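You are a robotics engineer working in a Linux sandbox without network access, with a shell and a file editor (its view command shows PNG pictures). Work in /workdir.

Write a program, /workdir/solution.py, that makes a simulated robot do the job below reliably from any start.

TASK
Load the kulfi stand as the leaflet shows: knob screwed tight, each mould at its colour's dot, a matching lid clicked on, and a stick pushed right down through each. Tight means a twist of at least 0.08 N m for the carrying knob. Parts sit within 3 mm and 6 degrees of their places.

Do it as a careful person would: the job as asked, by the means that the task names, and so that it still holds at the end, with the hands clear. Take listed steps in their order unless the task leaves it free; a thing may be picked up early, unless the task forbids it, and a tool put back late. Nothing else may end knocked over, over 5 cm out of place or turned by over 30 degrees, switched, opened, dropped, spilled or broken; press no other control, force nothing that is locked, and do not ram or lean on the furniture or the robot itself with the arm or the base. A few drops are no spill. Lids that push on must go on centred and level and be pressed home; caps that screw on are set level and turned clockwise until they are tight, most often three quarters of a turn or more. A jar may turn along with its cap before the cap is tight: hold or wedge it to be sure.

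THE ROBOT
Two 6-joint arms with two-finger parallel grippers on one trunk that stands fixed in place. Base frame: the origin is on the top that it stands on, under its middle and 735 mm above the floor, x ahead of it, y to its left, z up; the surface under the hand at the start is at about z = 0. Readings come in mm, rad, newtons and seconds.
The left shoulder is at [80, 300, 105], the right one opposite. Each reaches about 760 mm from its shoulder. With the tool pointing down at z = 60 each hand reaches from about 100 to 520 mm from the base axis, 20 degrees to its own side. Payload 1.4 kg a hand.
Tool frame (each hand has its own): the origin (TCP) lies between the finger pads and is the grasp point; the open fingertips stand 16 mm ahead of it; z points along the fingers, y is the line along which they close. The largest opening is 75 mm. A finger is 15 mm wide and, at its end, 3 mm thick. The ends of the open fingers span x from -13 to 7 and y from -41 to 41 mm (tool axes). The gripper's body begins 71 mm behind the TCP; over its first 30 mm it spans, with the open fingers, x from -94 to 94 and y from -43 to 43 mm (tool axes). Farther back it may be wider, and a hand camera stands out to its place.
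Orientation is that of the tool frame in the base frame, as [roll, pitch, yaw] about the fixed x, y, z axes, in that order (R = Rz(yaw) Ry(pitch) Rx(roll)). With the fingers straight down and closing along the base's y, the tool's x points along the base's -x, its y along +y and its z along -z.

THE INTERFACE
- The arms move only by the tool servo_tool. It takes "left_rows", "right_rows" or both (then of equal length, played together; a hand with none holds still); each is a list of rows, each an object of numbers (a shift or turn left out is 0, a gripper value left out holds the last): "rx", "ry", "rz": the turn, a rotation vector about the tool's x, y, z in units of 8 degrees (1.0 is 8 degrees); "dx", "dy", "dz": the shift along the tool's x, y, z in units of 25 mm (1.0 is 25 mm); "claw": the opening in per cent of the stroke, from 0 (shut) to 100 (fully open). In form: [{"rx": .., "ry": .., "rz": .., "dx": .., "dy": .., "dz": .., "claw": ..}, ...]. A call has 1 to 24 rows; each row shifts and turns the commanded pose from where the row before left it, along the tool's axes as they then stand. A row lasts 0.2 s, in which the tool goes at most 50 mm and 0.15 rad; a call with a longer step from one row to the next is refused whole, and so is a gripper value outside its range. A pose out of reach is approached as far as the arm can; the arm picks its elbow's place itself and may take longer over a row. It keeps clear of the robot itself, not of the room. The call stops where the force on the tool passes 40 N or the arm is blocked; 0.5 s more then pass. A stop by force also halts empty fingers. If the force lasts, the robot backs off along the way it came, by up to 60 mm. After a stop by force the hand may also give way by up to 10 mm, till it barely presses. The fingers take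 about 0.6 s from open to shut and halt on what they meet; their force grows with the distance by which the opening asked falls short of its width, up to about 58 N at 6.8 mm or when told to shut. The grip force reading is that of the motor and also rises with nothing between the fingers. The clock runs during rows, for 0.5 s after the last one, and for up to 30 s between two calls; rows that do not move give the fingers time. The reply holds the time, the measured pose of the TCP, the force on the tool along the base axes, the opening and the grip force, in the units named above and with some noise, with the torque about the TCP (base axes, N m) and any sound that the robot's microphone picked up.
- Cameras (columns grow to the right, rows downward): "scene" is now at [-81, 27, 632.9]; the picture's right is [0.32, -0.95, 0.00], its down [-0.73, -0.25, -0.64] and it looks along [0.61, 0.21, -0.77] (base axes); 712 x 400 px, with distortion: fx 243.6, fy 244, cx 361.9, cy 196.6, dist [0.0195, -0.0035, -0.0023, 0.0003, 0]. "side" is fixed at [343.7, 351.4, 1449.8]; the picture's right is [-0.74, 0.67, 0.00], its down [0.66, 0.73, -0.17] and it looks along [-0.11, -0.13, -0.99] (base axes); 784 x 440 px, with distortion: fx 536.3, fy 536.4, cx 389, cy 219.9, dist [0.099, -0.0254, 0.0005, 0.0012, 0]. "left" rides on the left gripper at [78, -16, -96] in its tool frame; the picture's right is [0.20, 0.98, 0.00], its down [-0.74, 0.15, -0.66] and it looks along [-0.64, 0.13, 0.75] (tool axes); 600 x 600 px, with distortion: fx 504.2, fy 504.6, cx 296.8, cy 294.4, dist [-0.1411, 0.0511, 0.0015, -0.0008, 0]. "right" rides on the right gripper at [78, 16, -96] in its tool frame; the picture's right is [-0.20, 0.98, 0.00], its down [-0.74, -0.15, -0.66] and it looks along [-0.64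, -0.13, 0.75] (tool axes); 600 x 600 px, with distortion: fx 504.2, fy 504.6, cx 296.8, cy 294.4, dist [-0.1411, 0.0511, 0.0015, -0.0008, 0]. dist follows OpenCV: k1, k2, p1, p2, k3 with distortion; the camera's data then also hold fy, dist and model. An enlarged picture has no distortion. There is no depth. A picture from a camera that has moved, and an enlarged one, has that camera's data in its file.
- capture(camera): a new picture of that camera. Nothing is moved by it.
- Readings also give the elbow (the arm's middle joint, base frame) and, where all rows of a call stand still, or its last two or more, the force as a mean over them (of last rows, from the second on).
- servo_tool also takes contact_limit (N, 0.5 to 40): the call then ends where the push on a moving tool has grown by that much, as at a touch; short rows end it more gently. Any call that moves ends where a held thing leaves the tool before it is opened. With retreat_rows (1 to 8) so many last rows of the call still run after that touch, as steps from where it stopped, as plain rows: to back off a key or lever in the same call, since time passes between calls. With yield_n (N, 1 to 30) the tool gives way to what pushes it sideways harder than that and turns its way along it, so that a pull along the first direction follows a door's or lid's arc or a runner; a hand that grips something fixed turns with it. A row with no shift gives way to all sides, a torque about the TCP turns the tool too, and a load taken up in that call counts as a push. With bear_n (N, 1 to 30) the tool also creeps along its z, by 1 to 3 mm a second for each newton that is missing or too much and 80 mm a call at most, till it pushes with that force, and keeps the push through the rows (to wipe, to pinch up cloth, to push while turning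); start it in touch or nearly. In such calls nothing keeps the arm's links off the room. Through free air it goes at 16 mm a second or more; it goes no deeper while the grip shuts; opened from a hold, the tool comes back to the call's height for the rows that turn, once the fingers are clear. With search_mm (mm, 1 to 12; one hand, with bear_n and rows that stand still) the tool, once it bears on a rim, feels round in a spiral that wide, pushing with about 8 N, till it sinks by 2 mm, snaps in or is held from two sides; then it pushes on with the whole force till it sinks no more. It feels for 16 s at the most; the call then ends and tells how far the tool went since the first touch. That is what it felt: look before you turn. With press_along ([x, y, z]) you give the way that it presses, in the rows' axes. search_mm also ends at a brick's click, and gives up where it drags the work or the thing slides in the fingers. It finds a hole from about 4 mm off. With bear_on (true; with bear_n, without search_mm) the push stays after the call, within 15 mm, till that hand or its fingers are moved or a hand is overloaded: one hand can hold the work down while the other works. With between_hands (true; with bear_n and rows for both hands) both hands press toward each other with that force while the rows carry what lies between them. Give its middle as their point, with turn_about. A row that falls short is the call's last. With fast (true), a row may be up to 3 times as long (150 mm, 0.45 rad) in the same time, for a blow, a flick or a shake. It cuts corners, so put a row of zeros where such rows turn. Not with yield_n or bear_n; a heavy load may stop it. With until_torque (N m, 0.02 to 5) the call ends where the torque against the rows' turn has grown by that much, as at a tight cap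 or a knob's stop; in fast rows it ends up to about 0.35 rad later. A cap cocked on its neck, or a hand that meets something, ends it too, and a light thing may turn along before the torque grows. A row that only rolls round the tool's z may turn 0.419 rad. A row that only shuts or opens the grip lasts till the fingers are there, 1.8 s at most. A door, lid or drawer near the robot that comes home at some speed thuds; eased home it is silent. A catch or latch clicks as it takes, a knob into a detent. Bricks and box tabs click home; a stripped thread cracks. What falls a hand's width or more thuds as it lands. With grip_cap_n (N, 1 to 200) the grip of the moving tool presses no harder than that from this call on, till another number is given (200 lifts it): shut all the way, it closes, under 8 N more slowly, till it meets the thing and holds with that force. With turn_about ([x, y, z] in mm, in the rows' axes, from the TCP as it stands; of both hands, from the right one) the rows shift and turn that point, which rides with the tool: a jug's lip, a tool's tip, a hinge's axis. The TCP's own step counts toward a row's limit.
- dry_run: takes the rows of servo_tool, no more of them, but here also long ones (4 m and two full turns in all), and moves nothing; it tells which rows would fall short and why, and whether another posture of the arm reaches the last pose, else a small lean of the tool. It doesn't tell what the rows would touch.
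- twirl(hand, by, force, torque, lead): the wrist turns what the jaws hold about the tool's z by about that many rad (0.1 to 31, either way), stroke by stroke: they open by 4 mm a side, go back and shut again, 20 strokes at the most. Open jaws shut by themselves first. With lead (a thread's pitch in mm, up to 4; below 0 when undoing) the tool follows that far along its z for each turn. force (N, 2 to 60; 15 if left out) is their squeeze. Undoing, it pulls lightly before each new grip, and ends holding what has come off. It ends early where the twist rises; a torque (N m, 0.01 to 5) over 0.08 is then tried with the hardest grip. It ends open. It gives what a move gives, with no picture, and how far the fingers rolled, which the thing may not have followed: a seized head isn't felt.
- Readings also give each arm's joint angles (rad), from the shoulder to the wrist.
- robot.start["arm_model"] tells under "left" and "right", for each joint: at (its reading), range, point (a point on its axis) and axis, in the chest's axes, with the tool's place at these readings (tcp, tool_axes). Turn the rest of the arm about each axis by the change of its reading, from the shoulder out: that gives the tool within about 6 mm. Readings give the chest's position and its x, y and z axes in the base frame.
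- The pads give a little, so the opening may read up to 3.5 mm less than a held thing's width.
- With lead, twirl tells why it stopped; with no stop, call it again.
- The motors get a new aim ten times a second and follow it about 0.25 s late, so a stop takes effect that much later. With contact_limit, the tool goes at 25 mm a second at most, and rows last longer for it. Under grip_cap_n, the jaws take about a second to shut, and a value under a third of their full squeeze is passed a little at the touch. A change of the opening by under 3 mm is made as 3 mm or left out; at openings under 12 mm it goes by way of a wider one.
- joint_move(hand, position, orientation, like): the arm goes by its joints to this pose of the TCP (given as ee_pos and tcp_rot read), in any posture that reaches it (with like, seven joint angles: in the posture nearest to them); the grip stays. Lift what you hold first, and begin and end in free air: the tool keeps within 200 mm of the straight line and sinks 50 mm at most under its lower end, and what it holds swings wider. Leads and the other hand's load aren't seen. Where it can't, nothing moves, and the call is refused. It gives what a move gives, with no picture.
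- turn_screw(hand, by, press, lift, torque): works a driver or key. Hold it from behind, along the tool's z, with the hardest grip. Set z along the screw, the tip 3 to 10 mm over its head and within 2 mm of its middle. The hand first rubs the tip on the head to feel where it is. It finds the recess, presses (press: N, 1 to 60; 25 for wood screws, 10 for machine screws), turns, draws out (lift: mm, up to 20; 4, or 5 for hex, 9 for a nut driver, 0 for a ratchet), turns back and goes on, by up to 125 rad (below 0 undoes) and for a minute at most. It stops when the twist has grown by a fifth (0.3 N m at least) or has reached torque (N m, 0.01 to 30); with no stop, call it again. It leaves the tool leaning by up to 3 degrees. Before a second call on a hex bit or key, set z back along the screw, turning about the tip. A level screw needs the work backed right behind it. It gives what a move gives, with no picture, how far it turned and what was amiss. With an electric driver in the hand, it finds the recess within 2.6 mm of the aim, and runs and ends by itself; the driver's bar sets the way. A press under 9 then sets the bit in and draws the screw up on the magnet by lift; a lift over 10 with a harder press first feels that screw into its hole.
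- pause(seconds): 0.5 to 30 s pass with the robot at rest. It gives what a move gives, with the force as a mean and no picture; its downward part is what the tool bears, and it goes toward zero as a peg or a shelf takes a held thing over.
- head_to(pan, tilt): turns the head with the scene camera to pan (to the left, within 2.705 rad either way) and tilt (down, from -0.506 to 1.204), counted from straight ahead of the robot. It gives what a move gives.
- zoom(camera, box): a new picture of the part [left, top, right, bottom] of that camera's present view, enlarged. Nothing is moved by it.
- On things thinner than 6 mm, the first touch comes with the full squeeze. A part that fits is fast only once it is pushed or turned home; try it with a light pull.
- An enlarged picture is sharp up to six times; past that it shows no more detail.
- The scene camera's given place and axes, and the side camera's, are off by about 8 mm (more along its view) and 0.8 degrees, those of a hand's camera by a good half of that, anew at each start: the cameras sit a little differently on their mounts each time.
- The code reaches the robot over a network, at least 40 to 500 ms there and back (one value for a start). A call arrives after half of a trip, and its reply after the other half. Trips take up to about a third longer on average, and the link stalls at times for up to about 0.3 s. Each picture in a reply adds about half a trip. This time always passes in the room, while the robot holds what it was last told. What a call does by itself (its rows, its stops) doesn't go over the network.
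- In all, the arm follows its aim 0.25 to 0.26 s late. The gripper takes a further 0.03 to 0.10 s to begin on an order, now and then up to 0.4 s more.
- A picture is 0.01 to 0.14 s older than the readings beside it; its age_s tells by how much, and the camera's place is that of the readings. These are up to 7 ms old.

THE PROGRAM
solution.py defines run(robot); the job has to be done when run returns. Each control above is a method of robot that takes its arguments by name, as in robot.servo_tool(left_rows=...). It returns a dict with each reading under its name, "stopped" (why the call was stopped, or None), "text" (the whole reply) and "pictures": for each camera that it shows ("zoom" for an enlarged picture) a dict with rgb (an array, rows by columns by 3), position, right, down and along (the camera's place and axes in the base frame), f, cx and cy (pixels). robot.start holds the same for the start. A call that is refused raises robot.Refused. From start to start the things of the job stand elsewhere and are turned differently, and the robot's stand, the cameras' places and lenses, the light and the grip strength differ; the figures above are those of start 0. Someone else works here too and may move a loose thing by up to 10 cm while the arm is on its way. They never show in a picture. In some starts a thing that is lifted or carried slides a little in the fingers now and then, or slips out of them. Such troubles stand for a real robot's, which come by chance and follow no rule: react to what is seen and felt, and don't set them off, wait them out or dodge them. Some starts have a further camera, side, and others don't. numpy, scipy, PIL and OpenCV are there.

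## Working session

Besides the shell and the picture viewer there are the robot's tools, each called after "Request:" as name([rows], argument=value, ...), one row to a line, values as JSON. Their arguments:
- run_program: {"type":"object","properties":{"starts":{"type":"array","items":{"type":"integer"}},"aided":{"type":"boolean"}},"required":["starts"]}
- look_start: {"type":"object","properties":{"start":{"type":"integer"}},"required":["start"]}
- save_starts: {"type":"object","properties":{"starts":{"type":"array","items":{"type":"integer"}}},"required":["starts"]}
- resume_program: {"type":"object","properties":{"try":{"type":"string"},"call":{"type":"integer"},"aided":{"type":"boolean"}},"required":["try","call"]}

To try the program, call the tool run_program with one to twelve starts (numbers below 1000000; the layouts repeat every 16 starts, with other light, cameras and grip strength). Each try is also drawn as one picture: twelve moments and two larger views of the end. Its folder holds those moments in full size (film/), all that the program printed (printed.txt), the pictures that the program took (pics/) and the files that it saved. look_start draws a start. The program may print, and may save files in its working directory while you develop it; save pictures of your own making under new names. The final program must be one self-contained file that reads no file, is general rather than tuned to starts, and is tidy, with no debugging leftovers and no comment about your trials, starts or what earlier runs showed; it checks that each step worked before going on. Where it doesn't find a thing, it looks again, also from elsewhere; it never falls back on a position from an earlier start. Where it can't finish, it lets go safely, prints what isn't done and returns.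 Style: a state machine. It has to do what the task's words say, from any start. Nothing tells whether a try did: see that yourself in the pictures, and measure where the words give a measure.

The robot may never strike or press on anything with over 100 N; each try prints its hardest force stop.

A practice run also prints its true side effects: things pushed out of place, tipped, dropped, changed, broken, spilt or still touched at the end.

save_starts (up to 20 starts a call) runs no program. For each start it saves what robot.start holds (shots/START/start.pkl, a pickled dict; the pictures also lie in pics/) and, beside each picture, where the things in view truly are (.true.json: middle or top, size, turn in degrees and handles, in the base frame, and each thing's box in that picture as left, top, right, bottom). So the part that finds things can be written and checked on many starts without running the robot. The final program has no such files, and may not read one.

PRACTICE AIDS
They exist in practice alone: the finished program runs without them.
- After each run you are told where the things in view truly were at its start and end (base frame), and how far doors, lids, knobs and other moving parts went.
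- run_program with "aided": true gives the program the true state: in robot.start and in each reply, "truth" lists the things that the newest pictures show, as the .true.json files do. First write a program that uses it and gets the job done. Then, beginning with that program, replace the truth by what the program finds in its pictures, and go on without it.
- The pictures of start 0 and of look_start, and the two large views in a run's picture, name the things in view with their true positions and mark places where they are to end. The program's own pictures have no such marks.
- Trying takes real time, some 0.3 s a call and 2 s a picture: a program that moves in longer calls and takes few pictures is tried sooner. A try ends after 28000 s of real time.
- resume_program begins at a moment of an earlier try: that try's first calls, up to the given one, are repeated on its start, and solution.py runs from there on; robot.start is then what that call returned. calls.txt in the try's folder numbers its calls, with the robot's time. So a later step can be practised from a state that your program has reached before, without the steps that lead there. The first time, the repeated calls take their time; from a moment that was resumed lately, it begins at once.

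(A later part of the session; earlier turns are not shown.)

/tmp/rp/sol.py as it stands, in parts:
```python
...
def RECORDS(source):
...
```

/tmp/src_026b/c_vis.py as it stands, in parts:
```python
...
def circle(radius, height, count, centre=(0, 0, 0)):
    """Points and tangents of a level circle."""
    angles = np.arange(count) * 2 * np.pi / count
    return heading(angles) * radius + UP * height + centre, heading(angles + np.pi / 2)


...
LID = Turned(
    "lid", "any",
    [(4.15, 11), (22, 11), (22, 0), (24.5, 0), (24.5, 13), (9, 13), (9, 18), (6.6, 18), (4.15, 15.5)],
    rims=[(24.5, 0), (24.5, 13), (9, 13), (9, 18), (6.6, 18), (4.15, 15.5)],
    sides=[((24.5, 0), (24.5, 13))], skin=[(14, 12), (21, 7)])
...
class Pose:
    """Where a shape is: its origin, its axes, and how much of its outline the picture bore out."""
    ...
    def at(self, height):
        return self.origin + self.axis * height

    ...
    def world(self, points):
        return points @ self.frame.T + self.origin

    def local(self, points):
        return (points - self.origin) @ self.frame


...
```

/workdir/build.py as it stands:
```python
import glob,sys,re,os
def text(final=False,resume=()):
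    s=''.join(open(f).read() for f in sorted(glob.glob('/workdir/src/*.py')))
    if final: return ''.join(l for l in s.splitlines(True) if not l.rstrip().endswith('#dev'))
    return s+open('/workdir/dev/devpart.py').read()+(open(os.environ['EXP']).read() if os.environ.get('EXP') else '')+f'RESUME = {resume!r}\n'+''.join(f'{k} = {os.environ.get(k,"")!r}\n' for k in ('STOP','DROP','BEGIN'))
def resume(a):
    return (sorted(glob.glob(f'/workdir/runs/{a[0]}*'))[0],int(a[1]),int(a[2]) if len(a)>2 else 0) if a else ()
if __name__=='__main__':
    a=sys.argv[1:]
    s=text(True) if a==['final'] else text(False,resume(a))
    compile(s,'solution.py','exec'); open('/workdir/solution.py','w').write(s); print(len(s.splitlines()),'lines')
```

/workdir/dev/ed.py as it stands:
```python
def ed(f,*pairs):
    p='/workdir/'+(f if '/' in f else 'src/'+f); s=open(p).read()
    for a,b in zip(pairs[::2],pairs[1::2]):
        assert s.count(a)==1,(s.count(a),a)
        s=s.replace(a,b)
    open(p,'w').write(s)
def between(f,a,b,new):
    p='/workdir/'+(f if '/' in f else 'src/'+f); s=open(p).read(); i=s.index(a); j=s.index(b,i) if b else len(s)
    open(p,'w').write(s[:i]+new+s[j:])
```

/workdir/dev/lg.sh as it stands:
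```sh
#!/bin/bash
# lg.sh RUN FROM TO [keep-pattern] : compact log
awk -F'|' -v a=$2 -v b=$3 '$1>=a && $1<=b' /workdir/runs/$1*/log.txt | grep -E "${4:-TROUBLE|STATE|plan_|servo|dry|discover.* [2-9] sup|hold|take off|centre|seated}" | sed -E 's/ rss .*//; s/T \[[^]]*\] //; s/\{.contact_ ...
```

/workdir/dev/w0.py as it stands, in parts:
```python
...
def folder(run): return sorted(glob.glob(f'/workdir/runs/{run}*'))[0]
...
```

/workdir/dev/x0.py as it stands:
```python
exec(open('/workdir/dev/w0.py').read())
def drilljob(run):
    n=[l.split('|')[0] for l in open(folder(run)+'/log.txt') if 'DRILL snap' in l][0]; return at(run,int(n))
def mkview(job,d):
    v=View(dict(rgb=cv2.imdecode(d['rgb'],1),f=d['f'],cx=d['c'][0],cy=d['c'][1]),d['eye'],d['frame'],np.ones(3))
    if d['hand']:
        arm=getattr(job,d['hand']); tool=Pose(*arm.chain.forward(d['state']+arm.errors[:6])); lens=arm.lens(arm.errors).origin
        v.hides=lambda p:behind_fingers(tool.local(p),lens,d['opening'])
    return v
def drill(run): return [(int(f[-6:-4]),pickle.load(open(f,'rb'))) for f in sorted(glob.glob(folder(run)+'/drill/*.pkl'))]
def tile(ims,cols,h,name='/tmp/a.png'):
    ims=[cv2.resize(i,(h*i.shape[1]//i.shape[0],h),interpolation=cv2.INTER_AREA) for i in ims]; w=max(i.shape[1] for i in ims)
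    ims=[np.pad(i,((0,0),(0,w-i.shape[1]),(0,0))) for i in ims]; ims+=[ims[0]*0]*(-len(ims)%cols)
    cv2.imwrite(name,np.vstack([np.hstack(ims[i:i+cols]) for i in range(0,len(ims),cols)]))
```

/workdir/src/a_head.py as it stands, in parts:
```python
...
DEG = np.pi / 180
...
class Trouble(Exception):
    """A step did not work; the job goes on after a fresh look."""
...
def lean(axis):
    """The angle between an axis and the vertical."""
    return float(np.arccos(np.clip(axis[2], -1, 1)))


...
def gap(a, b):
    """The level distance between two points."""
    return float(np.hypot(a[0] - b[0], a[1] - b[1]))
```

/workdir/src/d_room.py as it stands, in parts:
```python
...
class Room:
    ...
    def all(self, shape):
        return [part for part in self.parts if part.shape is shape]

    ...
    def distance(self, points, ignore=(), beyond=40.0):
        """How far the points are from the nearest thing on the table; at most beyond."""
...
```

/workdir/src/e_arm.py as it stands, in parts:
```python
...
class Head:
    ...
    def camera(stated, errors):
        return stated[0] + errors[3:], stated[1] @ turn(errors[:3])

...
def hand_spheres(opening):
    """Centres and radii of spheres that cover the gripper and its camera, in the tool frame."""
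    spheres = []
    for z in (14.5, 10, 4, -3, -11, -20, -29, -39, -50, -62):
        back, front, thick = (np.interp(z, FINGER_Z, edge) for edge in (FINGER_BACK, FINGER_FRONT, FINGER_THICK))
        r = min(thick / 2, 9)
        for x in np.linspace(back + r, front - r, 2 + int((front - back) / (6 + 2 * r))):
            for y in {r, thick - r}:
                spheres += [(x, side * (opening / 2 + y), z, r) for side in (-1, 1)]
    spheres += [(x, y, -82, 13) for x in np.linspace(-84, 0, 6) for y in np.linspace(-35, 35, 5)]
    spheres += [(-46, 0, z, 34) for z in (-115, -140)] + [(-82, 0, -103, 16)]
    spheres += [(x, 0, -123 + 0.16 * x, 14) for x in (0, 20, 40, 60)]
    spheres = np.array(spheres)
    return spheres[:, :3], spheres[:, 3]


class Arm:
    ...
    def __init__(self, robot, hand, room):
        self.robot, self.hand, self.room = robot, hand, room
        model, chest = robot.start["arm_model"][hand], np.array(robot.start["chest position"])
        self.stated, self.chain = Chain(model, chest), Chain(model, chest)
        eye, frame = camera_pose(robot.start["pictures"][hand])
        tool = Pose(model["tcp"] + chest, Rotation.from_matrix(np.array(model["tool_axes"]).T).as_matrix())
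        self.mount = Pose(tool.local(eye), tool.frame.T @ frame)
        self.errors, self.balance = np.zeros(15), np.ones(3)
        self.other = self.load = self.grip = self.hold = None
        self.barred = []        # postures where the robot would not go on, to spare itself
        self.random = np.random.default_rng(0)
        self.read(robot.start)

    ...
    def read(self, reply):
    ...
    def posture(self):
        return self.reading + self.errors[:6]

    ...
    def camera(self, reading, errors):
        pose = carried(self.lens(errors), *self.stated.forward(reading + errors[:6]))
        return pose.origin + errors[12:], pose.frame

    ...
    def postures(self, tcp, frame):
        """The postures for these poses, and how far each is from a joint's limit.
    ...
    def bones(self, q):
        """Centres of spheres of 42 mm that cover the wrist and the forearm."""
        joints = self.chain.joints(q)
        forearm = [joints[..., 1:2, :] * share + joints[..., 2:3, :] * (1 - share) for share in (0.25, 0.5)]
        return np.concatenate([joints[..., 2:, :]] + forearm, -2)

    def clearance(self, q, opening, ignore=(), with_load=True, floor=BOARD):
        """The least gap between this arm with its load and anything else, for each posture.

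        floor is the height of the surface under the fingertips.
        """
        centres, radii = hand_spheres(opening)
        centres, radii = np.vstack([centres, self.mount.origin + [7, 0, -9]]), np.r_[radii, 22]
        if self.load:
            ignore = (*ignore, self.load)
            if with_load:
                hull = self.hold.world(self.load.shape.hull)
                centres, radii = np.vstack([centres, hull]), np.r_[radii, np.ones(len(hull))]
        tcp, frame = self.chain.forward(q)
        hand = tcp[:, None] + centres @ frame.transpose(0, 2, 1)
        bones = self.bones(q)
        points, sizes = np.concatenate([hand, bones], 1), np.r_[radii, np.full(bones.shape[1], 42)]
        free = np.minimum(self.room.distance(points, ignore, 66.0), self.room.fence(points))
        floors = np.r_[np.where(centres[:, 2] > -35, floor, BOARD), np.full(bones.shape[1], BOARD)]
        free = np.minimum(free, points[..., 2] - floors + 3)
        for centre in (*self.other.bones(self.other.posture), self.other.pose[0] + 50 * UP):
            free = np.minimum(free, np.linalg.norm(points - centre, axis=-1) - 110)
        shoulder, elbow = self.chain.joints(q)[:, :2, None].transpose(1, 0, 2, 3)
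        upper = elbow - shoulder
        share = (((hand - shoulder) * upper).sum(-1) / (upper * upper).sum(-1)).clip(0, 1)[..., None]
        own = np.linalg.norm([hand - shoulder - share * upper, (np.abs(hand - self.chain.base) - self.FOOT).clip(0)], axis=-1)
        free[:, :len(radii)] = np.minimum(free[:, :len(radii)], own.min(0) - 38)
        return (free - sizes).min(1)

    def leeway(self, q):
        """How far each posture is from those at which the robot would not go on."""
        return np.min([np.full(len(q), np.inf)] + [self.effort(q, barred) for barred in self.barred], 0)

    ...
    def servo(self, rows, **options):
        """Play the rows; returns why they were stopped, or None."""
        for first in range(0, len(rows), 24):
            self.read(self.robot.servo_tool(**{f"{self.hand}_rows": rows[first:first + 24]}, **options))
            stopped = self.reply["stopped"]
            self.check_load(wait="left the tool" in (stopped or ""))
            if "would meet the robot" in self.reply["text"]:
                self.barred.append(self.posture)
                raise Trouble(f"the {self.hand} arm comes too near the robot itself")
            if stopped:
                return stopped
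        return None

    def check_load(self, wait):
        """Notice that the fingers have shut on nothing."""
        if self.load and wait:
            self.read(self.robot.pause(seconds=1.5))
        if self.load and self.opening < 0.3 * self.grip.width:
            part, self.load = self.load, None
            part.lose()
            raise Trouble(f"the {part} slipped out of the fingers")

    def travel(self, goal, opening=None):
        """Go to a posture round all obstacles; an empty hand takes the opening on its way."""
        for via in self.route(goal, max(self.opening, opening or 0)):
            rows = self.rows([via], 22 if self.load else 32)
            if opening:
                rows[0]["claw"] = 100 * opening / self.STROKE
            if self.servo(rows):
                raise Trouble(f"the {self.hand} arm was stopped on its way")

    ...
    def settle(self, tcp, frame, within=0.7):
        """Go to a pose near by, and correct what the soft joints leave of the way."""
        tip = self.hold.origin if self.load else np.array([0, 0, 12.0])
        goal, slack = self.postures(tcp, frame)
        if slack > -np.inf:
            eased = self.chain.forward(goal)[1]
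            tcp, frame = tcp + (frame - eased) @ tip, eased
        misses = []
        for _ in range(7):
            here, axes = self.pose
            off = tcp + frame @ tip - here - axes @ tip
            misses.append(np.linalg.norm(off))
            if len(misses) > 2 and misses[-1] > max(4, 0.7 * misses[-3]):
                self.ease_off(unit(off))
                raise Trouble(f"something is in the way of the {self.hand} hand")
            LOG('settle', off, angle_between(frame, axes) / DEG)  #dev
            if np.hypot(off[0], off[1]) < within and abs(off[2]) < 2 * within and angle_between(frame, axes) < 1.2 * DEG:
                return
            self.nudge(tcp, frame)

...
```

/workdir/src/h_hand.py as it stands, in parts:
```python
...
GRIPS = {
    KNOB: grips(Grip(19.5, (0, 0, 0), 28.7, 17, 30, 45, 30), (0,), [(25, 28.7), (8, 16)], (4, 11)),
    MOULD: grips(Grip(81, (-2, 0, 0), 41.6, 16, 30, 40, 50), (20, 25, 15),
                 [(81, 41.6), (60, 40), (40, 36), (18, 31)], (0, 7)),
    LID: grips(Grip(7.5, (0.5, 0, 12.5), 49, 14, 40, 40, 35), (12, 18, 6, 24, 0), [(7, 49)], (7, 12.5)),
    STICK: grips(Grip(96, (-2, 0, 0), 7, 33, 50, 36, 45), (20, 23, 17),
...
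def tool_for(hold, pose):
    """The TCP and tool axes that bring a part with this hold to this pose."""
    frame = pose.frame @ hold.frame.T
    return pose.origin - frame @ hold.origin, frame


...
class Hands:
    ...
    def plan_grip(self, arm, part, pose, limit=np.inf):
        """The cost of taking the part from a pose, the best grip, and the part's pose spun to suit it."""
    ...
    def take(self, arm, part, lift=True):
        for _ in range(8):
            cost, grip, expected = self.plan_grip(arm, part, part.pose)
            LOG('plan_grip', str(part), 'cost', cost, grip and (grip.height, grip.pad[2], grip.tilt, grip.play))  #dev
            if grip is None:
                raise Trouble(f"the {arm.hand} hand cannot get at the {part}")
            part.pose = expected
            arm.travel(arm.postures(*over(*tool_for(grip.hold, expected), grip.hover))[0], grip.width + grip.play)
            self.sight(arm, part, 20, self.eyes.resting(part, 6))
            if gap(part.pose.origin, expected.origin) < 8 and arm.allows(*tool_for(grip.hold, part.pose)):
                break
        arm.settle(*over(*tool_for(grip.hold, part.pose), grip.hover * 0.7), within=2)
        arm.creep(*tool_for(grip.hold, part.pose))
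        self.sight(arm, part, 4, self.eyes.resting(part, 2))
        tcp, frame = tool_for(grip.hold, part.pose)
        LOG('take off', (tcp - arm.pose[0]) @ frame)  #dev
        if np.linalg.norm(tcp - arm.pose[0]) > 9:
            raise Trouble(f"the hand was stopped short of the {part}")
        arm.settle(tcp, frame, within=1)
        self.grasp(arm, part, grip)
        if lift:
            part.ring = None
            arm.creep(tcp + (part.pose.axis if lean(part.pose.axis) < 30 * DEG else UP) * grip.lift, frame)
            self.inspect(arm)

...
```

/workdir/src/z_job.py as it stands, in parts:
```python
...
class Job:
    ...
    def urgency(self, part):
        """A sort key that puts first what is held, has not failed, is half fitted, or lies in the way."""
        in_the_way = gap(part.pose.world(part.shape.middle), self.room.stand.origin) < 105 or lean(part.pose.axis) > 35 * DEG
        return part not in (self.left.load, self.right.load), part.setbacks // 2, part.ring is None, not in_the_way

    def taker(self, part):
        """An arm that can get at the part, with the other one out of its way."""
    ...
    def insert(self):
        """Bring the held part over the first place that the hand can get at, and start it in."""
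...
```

```bash
cd /workdir && dev/lg.sh 030_start72 550 600 "plan_|TROUBLE|take off|STATE (insert|fetch)" 150; cat > /tmp/t3.py <<'E'
exec(open('/workdir/dev/x0.py').read())
run='030_start72'
job=at(run,539); room=job.room; arm=job.left
R=RECORDS(folder(run)); job.right.read(R[540][2]); arm.read(R[540][2])
for p in room.parts:
    if p.shape is LID: print(p, p.pose.origin, p.pose.axis)
print(arm.chain.base,[(b.low,b.high) for b in room.holders])
lid=min(room.all(LID),key=lambda p:gap(p.pose.origin,(171,337)))
allg=GRIPS[LID]
res=[]
for g in allg:
    GRIPS[LID]=[g]
    c,gg,pose=job.hands.plan_grip(arm,lid,lid.pose)
    if gg:
        q=arm.postures(*tool_for(g.hold,pose))[0][None]
        c1=arm.clearance(q,g.width+g.play,[lid],False,0.0)[0]
        c2=arm.clearance(q,g.width+g.play,room.parts,False,0.0)[0]
        c3=arm.clearance(q,g.width+g.play,room.parts+room.holders,False,0.0)[0]
        c4=arm.clearance(q,g.width+g.play,room.parts+room.holders,False,-50.0)[0]
        fr=tool_for(g.hold,pose)[1]
        res.append((round(c),g.height,g.pad[2],g.tilt,g.play,np.round([c1,c2,c3,c4],1),fr[:,2].round(2),fr[:,1].round(2)))
for r in sorted(res,key=lambda r:r[0])[:14]: print(r)
E
python3 /tmp/t3.py
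```

```text
558|879 STATE fetch
559|886 plan_grip pink lid cost 565.88 (7, 12.5, -54, 8)
565|893 take off [-0.97 1.13 0.04]
569|898 plan_rest 25 21.64
578|913 plan_grip pink lid cost 58.94 (7.5, 12.5, 12, 14)
585|924 take off [ 2.05 -0.73 3.8 ]
589|929 STATE insert
green lid [297.06 209.61  11.71] [0. 0. 1.]
green lid [369.06 239.72  10.43] [0. 0. 1.]
orange lid [368.47 325.08  10.45] [0. 0. 1.]
pink lid [288.99 323.71  12.31] [0. 0. 1.]
orange lid [172.04 258.46  13.4 ] [-0.43 -0.02  0.9 ]
pink lid [169.94 337.82  11.46] [-0.41 -0.02  0.91]
[ 58.51 300.08   0.23] [(array([178.5 , 381.29,   0.  ]), array([399.37, 528.17,  42.  ])), (array([ 186.71, -364.77,    0.  ]), array([ 389.67, -265.07,   42.  ]))]
(782, 7, 12.5, -60, 8, array([-1.3, -0.4,  4. ,  4. ]), array([-0.57,  0.2 , -0.8 ]), array([0.19, 0.98, 0.11]))
(792, 7, 12.5, -60, 14, array([-1.6,  1.1,  1.1,  1.1]), array([-0.54,  0.31, -0.78]), array([0.3 , 0.94, 0.16]))
(849, 7, 12.5, -54, 14, array([-2., -2., -2., -2.]), array([-0.48,  0.19, -0.86]), array([0.19, 0.98, 0.11]))
(885, 7, 12.5, -54, 8, array([-2., -2., -2., -2.]), array([-0.48,  0.19, -0.86]), array([0.19, 0.98, 0.11]))
(1070, 7, 7, -54, 14, array([-3.7, -3.7, -3.7, -3.7]), array([-0.48,  0.19, -0.86]), array([0.19, 0.98, 0.11]))
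(1106, 7, 7, -54, 8, array([-3.7, -3.7, -3.7, -3.7]), array([-0.48,  0.19, -0.86]), array([0.19, 0.98, 0.11]))
(1188, 7, 12.5, -48, 8, array([-4.5, -4.5, -4.5, -4.5]), array([-0.4 , -0.01, -0.92]), array([-0.05,  1.  ,  0.  ]))
```

```bash
cd /workdir && cat > /tmp/t3.py <<'E'
exec(open('/workdir/dev/x0.py').read())
run='030_start72'
job=at(run,539); room=job.room; arm=job.left
R=RECORDS(folder(run)); job.right.read(R[540][2])
other=min(room.all(LID),key=lambda p:gap(p.pose.origin,(289,324)))
for n in (545,547,548,549):
    arm.read(R[n][2]); eye,fr=arm.camera(arm.reading,arm.errors)
    tool=Pose(*arm.pose)
    top=other.pose.world(np.vstack([circle(24.5,13,60)[0],circle(9,18,20)[0],circle(16,13,30)[0]]))
    loc=(top-eye)@fr
    c=np.array([0,0,-11.5]); d=np.linalg.norm(loc-c,axis=1); i=np.argsort(d)[:3]
    print(n,eye,'nearest lid pts in cam axes',loc[i].round(1),d[i].round(1), 'clear',arm.clearance(arm.posture[None],56.6,[],False,0.0))
    box=room.holders[0]; print('   rack corner in tool',tool.local(np.array([[x,box.low[1],42] for x in (180,220,260,300)])).round(0).tolist())
print(fr)
E
python3 /tmp/t3.py; ls start0/pics; python3 - <<'E'
import cv2
im=cv2.imread('/workdir/runs/030_start73/film/'+sorted(__import__('os').listdir('/workdir/runs/030_start73/film'))[4]); print(im.shape)
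E
```

```text
545 [159.67 305.66 159.23] nearest lid pts in cam axes [[-11.6  91.8 143.7]
 [-14.   92.3 143.2]
 [ -9.1  91.5 144.2]] [180.6 180.6 180.8] clear [2.06]
   rack corner in tool [[5.0, 48.0, 1.0], [-27.0, 55.0, -22.0], [-59.0, 63.0, -45.0], [-90.0, 71.0, -69.0]]
547 [160.26 306.05 159.37] nearest lid pts in cam axes [[-11.9  91.8 143.3]
 [-14.3  92.3 142.8]
 [ -9.4  91.5 143.8]] [180.3 180.3 180.5] clear [1.68]
   rack corner in tool [[5.0, 47.0, 1.0], [-27.0, 55.0, -23.0], [-58.0, 63.0, -46.0], [-90.0, 71.0, -69.0]]
548 [161.65 305.79 159.62] nearest lid pts in cam axes [[-14.1  91.7 142.4]
 [-11.6  91.2 142.9]
 [-16.5  92.5 141.9]] [179.7 179.7 179.9] clear [1.92]
   rack corner in tool [[5.0, 47.0, 1.0], [-26.0, 55.0, -22.0], [-58.0, 63.0, -45.0], [-89.0, 71.0, -69.0]]
549 [160.72 305.66 165.47] nearest lid pts in cam axes [[-14.2  95.6 146.1]
 [-11.7  95.1 146.6]
 [-16.6  96.4 145.6]] [184.9 184.9 185.1] clear [2.35]
   rack corner in tool [[-1.0, 48.0, 3.0], [-32.0, 56.0, -21.0], [-63.0, 64.0, -45.0], [-94.0, 72.0, -69.0]]
[[ 0.04  1.    0.07]
 [ 0.97 -0.05  0.22]
 [ 0.22  0.06 -0.97]]
000_left.json
000_left.png
000_right.json
000_right.png
000_scene.json
000_scene.png
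000_side.json
000_side.png
(400, 640, 3)
```

```bash
cd /workdir && cat > /tmp/t3.py <<'E'
exec(open('/workdir/dev/x0.py').read())
run='030_start72'
job=at(run,539); room=job.room; arm=job.left
R=RECORDS(folder(run)); job.right.read(R[540][2])
other=min(room.all(LID),key=lambda p:gap(p.pose.origin,(289,324)))
lid=min(room.all(LID),key=lambda p:gap(p.pose.origin,(171,337)))
for n in (545,548):
    arm.read(R[n][2]); tool=Pose(*arm.pose)
    print(n,tool.origin,'boss top',tool.local(other.pose.at(18)),'rim',tool.local(other.pose.world(circle(24.5,13,8)[0])).round(0).tolist())
    c,r=hand_spheres(56.6); w=tool.world(c); d=room.distance(w,[lid],66.)-r; i=np.argsort(d)[:3]; print(c[i],r[i],d[i],w[i])
    d=w[:,2]-r; i=np.argsort(d+100*(c[:,2]>-35))[:3]; print('lowest',c[i],d[i],w[i])
    b=arm.bones(arm.posture[None])[0]; print(b, room.distance(b,[lid],66.)-42)
    print(R[n][2]['left_ft_force'],R[n][2]['left_wrist_torque'])
print(arm.errors[:6]/DEG)
E
python3 /tmp/t3.py; grep -E "^54[5-9]\|.*truth" runs/030_start72/log.txt
```

```text
545 [174.98 334.23  34.91] boss top [-94.31  11.36 -64.09] rim [[-117.0, 16.0, -74.0], [-109.0, 31.0, -67.0], [-95.0, 35.0, -55.0], [-82.0, 24.0, -47.0], [-78.0, 6.0, -46.0], [-85.0, -9.0, -54.0], [-100.0, -13.0, -65.0], [-113.0, -3.0, -73.0]]
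[[-55.    52.3  -50.  ]
 [-40.75  52.3  -50.  ]
 [-84.   -17.5  -82.  ]] [ 9.  9. 13.] [2.06 4.3  4.57] [[257.59 370.22  46.75]
 [246.27 371.61  55.3 ]
 [285.54 293.06  47.87]]
lowest [[-73.   -53.5  -62.  ]
 [-42.31 -43.84 -39.  ]
 [-55.   -52.3  -50.  ]] [26.05 27.16 27.45] [[258.31 262.87  35.05]
 [222.55 279.75  36.16]
 [237.33 268.12  36.45]]
[[349.33 297.13 200.32]
 [305.7  297.57 140.49]
 [350.15 297.12 108.11]
 [300.2  297.63 239.85]
 [251.06 298.12 279.38]] [24. 24. 24. 24. 24.]
[-2.6, -1.6, 5.8] [-0.13, -0.99, -0.03]
548 [175.75 334.7   35.24] boss top [-93.23  11.23 -64.42] rim [[-116.0, 16.0, -75.0], [-108.0, 31.0, -67.0], [-94.0, 35.0, -56.0], [-81.0, 24.0, -47.0], [-77.0, 6.0, -46.0], [-84.0, -10.0, -54.0], [-99.0, -13.0, -65.0], [-112.0, -3.0, -74.0]]
[[-55.    52.3  -50.  ]
 [-84.   -17.5  -82.  ]
 [-40.75  52.3  -50.  ]] [ 9. 13.  9.] [1.92 3.59 3.99] [[258.61 370.37  46.31]
 [286.29 293.1   46.9 ]
 [247.39 371.76  54.99]]
lowest [[-73.   -53.5  -62.  ]
 [-42.31 -43.84 -39.  ]
 [-73.   -37.3  -62.  ]] [25.27 26.82 26.88] [[258.82 263.05  34.27]
 [223.14 280.05  35.82]
 [262.03 278.85  35.88]]
[[351.71 296.74 198.67]
 [307.45 297.24 139.31]
 [351.56 296.74 106.47]
 [302.73 297.3  238.39]
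 [253.74 297.85 278.11]] [24. 24. 24. 24. 24.]
[-2.7, -1.6, 17.7] [-0.41, -2.26, -0.33]
[-0.93  0.89 -1.17 -0.72  1.7   4.32]
547|863      truth mould lid (163.0, 338.0, 19.0) 25 
```

```bash
cd /workdir && python3 - <<'E'
import sys; sys.path.insert(0,'dev')
from ed import ed, between
ed('src/e_arm.py','''    spheres += [(-46, 0, z, 34)''','''    spheres += [(-90, y, -72, 7) for y in np.linspace(-36, 36, 7)]
    spheres += [(-46, 0, z, 34)''',
'''        free = np.minimum(free, points[..., 2] - floors + 3)
''','''        height = points[..., 2] - floors - sizes
        free = np.minimum(free, np.minimum(height + 3, 4 * height) + sizes)
''',
'''                self.barred.append(self.posture)
                raise Trouble(f"the {self.hand} arm comes too near the robot itself")
''','''                raise self.blocked("comes too near the robot itself")
''',
'''    def check_load(self, wait):''','''    def blocked(self, how):
        """Keep off this posture from now on; returns the trouble to raise."""
        self.barred.append(self.posture)
        return Trouble(f"the {self.hand} arm {how}")

    def check_load(self, wait):''',
'''raise Trouble(f"the {self.hand} arm was stopped on its way")''','''raise self.blocked("was stopped on its way")''',
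'''raise Trouble(f"something is in the way of the {self.hand} hand")''','''raise self.blocked("has something in its way")''',
'''# postures where the robot would not go on, to spare itself''','''# postures at which the arm did not get on''',
'''from those at which the robot would not go on."""''','''from those at which the arm did not get on."""''')
ed('src/h_hand.py','''raise Trouble(f"the hand was stopped short of the {part}")''','''raise arm.blocked(f"was stopped short of the {part}")''')
E
cat > /tmp/t3.py <<'E'
exec(open('/workdir/dev/x0.py').read())
run='030_start72'
job=at(run,539); room=job.room; arm=job.left
R=RECORDS(folder(run)); job.right.read(R[540][2]); arm.read(R[540][2])
lid=min(room.all(LID),key=lambda p:gap(p.pose.origin,(171,337)))
print(job.hands.plan_grip(arm,lid,lid.pose)[:2])
for p in room.all(LID): print(p,p.pose.origin,job.hands.plan_grip(arm,p,p.pose)[0])
for p in room.all(LID):
    if p is not lid: p.lost=True
print(job.hands.plan_grip(arm,lid,lid.pose)[:2])
run='030_start73'
job=at(run,259); room=job.room; arm=job.right
R=RECORDS(folder(run)); job.left.read(R[249][2]); arm.read(R[249][2])
print(job.hands.plan_grip(arm,job.part,job.part.pose)[:2])
E
python3 /tmp/t3.py; cat dev/x4.py | head -30
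```

```text
(849.3651426022504, Grip(height=7, pad=(0, 0, 12.5), width=49, play=14, force=40, hover=40, lift=35, tilt=-54, cost=258.0))
green lid [297.06 209.61  11.71] 47.03718507468297
green lid [369.06 239.72  10.43] 63.88470052919852
orange lid [368.47 325.08  10.45] 61.68445281564422
pink lid [288.99 323.71  12.31] 42.040174529165185
orange lid [172.04 258.46  13.4 ] 262.7624971016712
pink lid [169.94 337.82  11.46] 849.3651426022504
(655.5209607821713, Grip(height=7, pad=(0, 0, 12.5), width=49, play=8, force=40, hover=40, lift=35, tilt=-60, cost=300.0))
(437.93556436480003, Grip(height=18, pad=(0, 0, 7), width=31, play=16, force=30, hover=40, lift=50, tilt=60, cost=351))
# grip feasibility for the drill's stray poses
exec(open('/workdir/dev/x0.py').read())
def parked(job):
    for a in job.arms:
        side=np.sign(a.chain.base[1]); a.load=None; a.reading=a.postures(a.chain.base+heading(side*35*DEG)*210+UP*205,tool_frame(side*35*DEG,20*DEG))[0]-a.errors[:6]
def fill(job,upto,skip,nsticks=0):
    room=job.room
    for shape in (KNOB,MOULD,LID,STICK)[:upto]:
        for ring in job.open_rings(shape)[:nsticks if shape is STICK else 9]:
            p=next((p for p in room.all(shape) if p is not skip and job.suits(p,ring)),None)
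            if p: p.pose,p.ring,p.done=room.seat(shape,ring),ring,True
def report(job,part,tag):
    out=[]
    for arm in job.arms[::-1]:
        t0=time.process_time(); cost,g,pose=job.hands.plan_grip(arm,part,part.pose)
        out.append((arm.hand[0],round(cost) if g else None,g and (g.height,g.pad[2],g.tilt,g.play),'%.0fs'%(time.process_time()-t0)))
    print(tag,part,part.pose.world(part.shape.middle).round(),round(lean(part.pose.axis)/DEG),out,flush=True)
if __name__=='__main__':
  for run in sys.argv[1:]:
    F=pickle.load(open(f'/workdir/cache/{run}_found.pkl','rb')); seen=set()
    for n,d in drill(run):
        for k,(o,f,l) in enumerate(F[n]):
            job=drilljob(run); room=job.room; part=room.parts[k]
            if l or (k,tuple(o.round())) in seen or np.linalg.norm(o-part.pose.origin)<8: continue
            seen.add((k,tuple(o.round())))
            if run=='022_start6': room.all(STICK)[5].pose=upright((154.5,-288,12))
            room.note_fixtures(); part.pose=Pose(o,f); parked(job)
            fill(job,{KNOB:0,MOULD:1,LID:2,STICK:3}[part.shape],part); report(job,part,f'{run} {n}')
            if part.shape is STICK and fallen(part.pose): fill(job,4,part,5); report(job,part,'      last:')
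```

```bash
cd /workdir && python3 - <<'E'
import sys; sys.path.insert(0,'dev')
from ed import ed, between
between('src/z_job.py','    def urgency(self, part):','    def taker(self','''    def urgency(self, part):
        """A sort key that puts first what is held, has not failed, is half fitted, is easy to reach, or is in the way."""
        middle = part.pose.world(part.shape.middle)
        cramped = any(gap(middle, arm.chain.base) < 125 for arm in self.arms)
        in_the_way = gap(middle, self.room.stand.origin) < 105 or lean(part.pose.axis) > 35 * DEG
        return part not in (self.left.load, self.right.load), part.setbacks // 2, part.ring is None, cramped, not in_the_way

''')
E
ls cache | grep found; timeout 550 python3 dev/x4.py $(ls cache | grep found | sed 's/_found.pkl//') 2>&1 | cut -c1-170
```

```text
022_start11_found.pkl
022_start6_found.pkl
022_start11 0 stick [ 333. -305.   15.] 90 [('r', None, None, '1s'), ('l', None, None, '1s')]
      last: stick [ 333. -305.   15.] 90 [('r', 1544, (74, 15, -90, 8), '1s'), ('l', None, None, '1s')]
022_start11 2 stick [ 339. -330.   71.] 2 [('r', 8, (96, 0, 20, 33), '0s'), ('l', None, None, '0s')]
022_start11 3 knob [ 350. -107.   29.] 0 [('r', 49, (19.5, 0, 0, 17), '0s'), ('l', 122, (19.5, 0, 0, 17), '0s')]
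022_start11 8 green lid [282. 246.  21.] 0 [('r', 306, (7, 12.5, 35, 14), '0s'), ('l', 47, (7.5, 12.5, 12, 14), '0s')]
022_start11 8 orange lid [381. 196.  20.] 142 [('r', 688, (7, 7, -105, 14), '0s'), ('l', 659, (7, 7, -105, 14), '0s')]
022_start11 9 pink lid [303. 123.   9.] 1 [('r', 66, (7.5, 12.5, 12, 14), '0s'), ('l', 87, (7.5, 12.5, 12, 14), '0s')]
022_start11 11 stick [ 310. -255.   45.] 53 [('r', 1802, (74, 6, 120, 8), '3s'), ('l', None, None, '1s')]
      last: stick [ 310. -255.   45.] 53 [('r', 888, (90, 15, 120, 8), '3s'), ('l', None, None, '1s')]
022_start11 12 stick [ 181. -193.   18.] 74 [('r', 498, (58, 13, -60, 33), '1s'), ('l', 529, (58, 13, -60, 33), '1s')]
      last: stick [ 181. -193.   18.] 74 [('r', 498, (58, 13, -60, 33), '1s'), ('l', 529, (58, 13, -60, 33), '1s')]
022_start11 13 pink mould [223. 125.  25.] 73 [('r', 424, (81, 0, 60, 16), '0s'), ('l', 334, (81, 0, -54, 16), '1s')]
022_start11 15 green mould [384. 238.  35.] 74 [('r', 832, (40, 7, -54, 8), '1s'), ('l', 763, (40, 7, 105, 8), '1s')]
022_start11 16 green mould [274.  16.  19.] 82 [('r', 580, (18, 7, 60, 16), '0s'), ('l', 303, (81, 0, -48, 16), '1s')]
022_start6 0 stick [ 317. -308.   44.] 89 [('r', 582, (90, 6, 90, 33), '1s'), ('l', None, None, '1s')]
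      last: stick [ 317. -308.   44.] 89 [('r', 530, (106, 6, 105, 33), '1s'), ('l', 999, (106, 13, 135, 33), '1s')]
022_start6 0 stick [ 154. -288.   70.] 0 [('r', 55, (96, 0, 20, 33), '0s'), ('l', 294, (90, 6, 60, 33), '0s')]
022_start6 3 knob [314. -30.  30.] 0 [('r', 45, (19.5, 0, 0, 17), '0s'), ('l', 52, (19.5, 0, 0, 17), '0s')]
022_start6 4 green lid [301. 239.  21.] 1 [('r', 1035, (7, 12.5, 42, 14), '0s'), ('l', 87, (7.5, 12.5, 18, 14), '0s')]
022_start6 5 orange lid [235.  50.  12.] 1 [('r', 38, (7.5, 12.5, 12, 14), '0s'), ('l', 39, (7.5, 12.5, 12, 14), '0s')]
022_start6 6 pink lid [318. 118.   9.] 1 [('r', 277, (15.5, 14, 25, 9), '1s'), ('l', 89, (7.5, 12.5, 6, 14), '0s')]
022_start6 9 green lid [302. 240.  21.] 0 [('r', 306, (7, 12.5, 35, 14), '0s'), ('l', 51, (7.5, 12.5, 12, 14), '0s')]
022_start6 9 orange lid [170. 213.  24.] 1 [('r', 54, (7.5, 12.5, 18, 14), '0s'), ('l', 37, (7.5, 12.5, 12, 14), '0s')]
022_start6 10 stick [ 203. -245.   16.] 91 [('r', None, None, '3s'), ('l', None, None, '2s')]
      last: stick [ 203. -245.   16.] 91 [('r', 1325, (106, 15, 75, 8), '3s'), ('l', None, None, '2s')]
022_start6 11 stick [ 250. -224.   45.] 62 [('r', 1119, (74, 15, -54, 8), '3s'), ('l', None, None, '2s')]
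      last: stick [ 250. -224.   45.] 62 [('r', 833, (74, 15, 105, 8), '3s'), ('l', None, None, '2s')]
022_start6 13 green mould [320. 425.  58.] 19 [('r', None, None, '0s'), ('l', 215, (81, 0, 48, 16), '0s')]
022_start6 14 pink mould [344. 345.  56.] 27 [('r', 1142, (18, 7, 75, 8), '0s'), ('l', 326, (40, 0, 60, 16), '0s')]
022_start6 16 green mould [343. 148.  16.] 85 [('r', 309, (81, 0, 54, 16), '0s'), ('l', 412, (81, 7, 60, 16), '0s')]
022_start6 17 orange mould [259. 436.  54.] 85 [('r', None, None, '0s'), ('l', None, None, '1s')]
```

```bash
cd /workdir && python3 build.py && df -h /workdir | tail -1 && du -sh runs
```

```text
2455 lines
/dev/vda        252G  9.0G   73G  11% /
6.5G	runs
```

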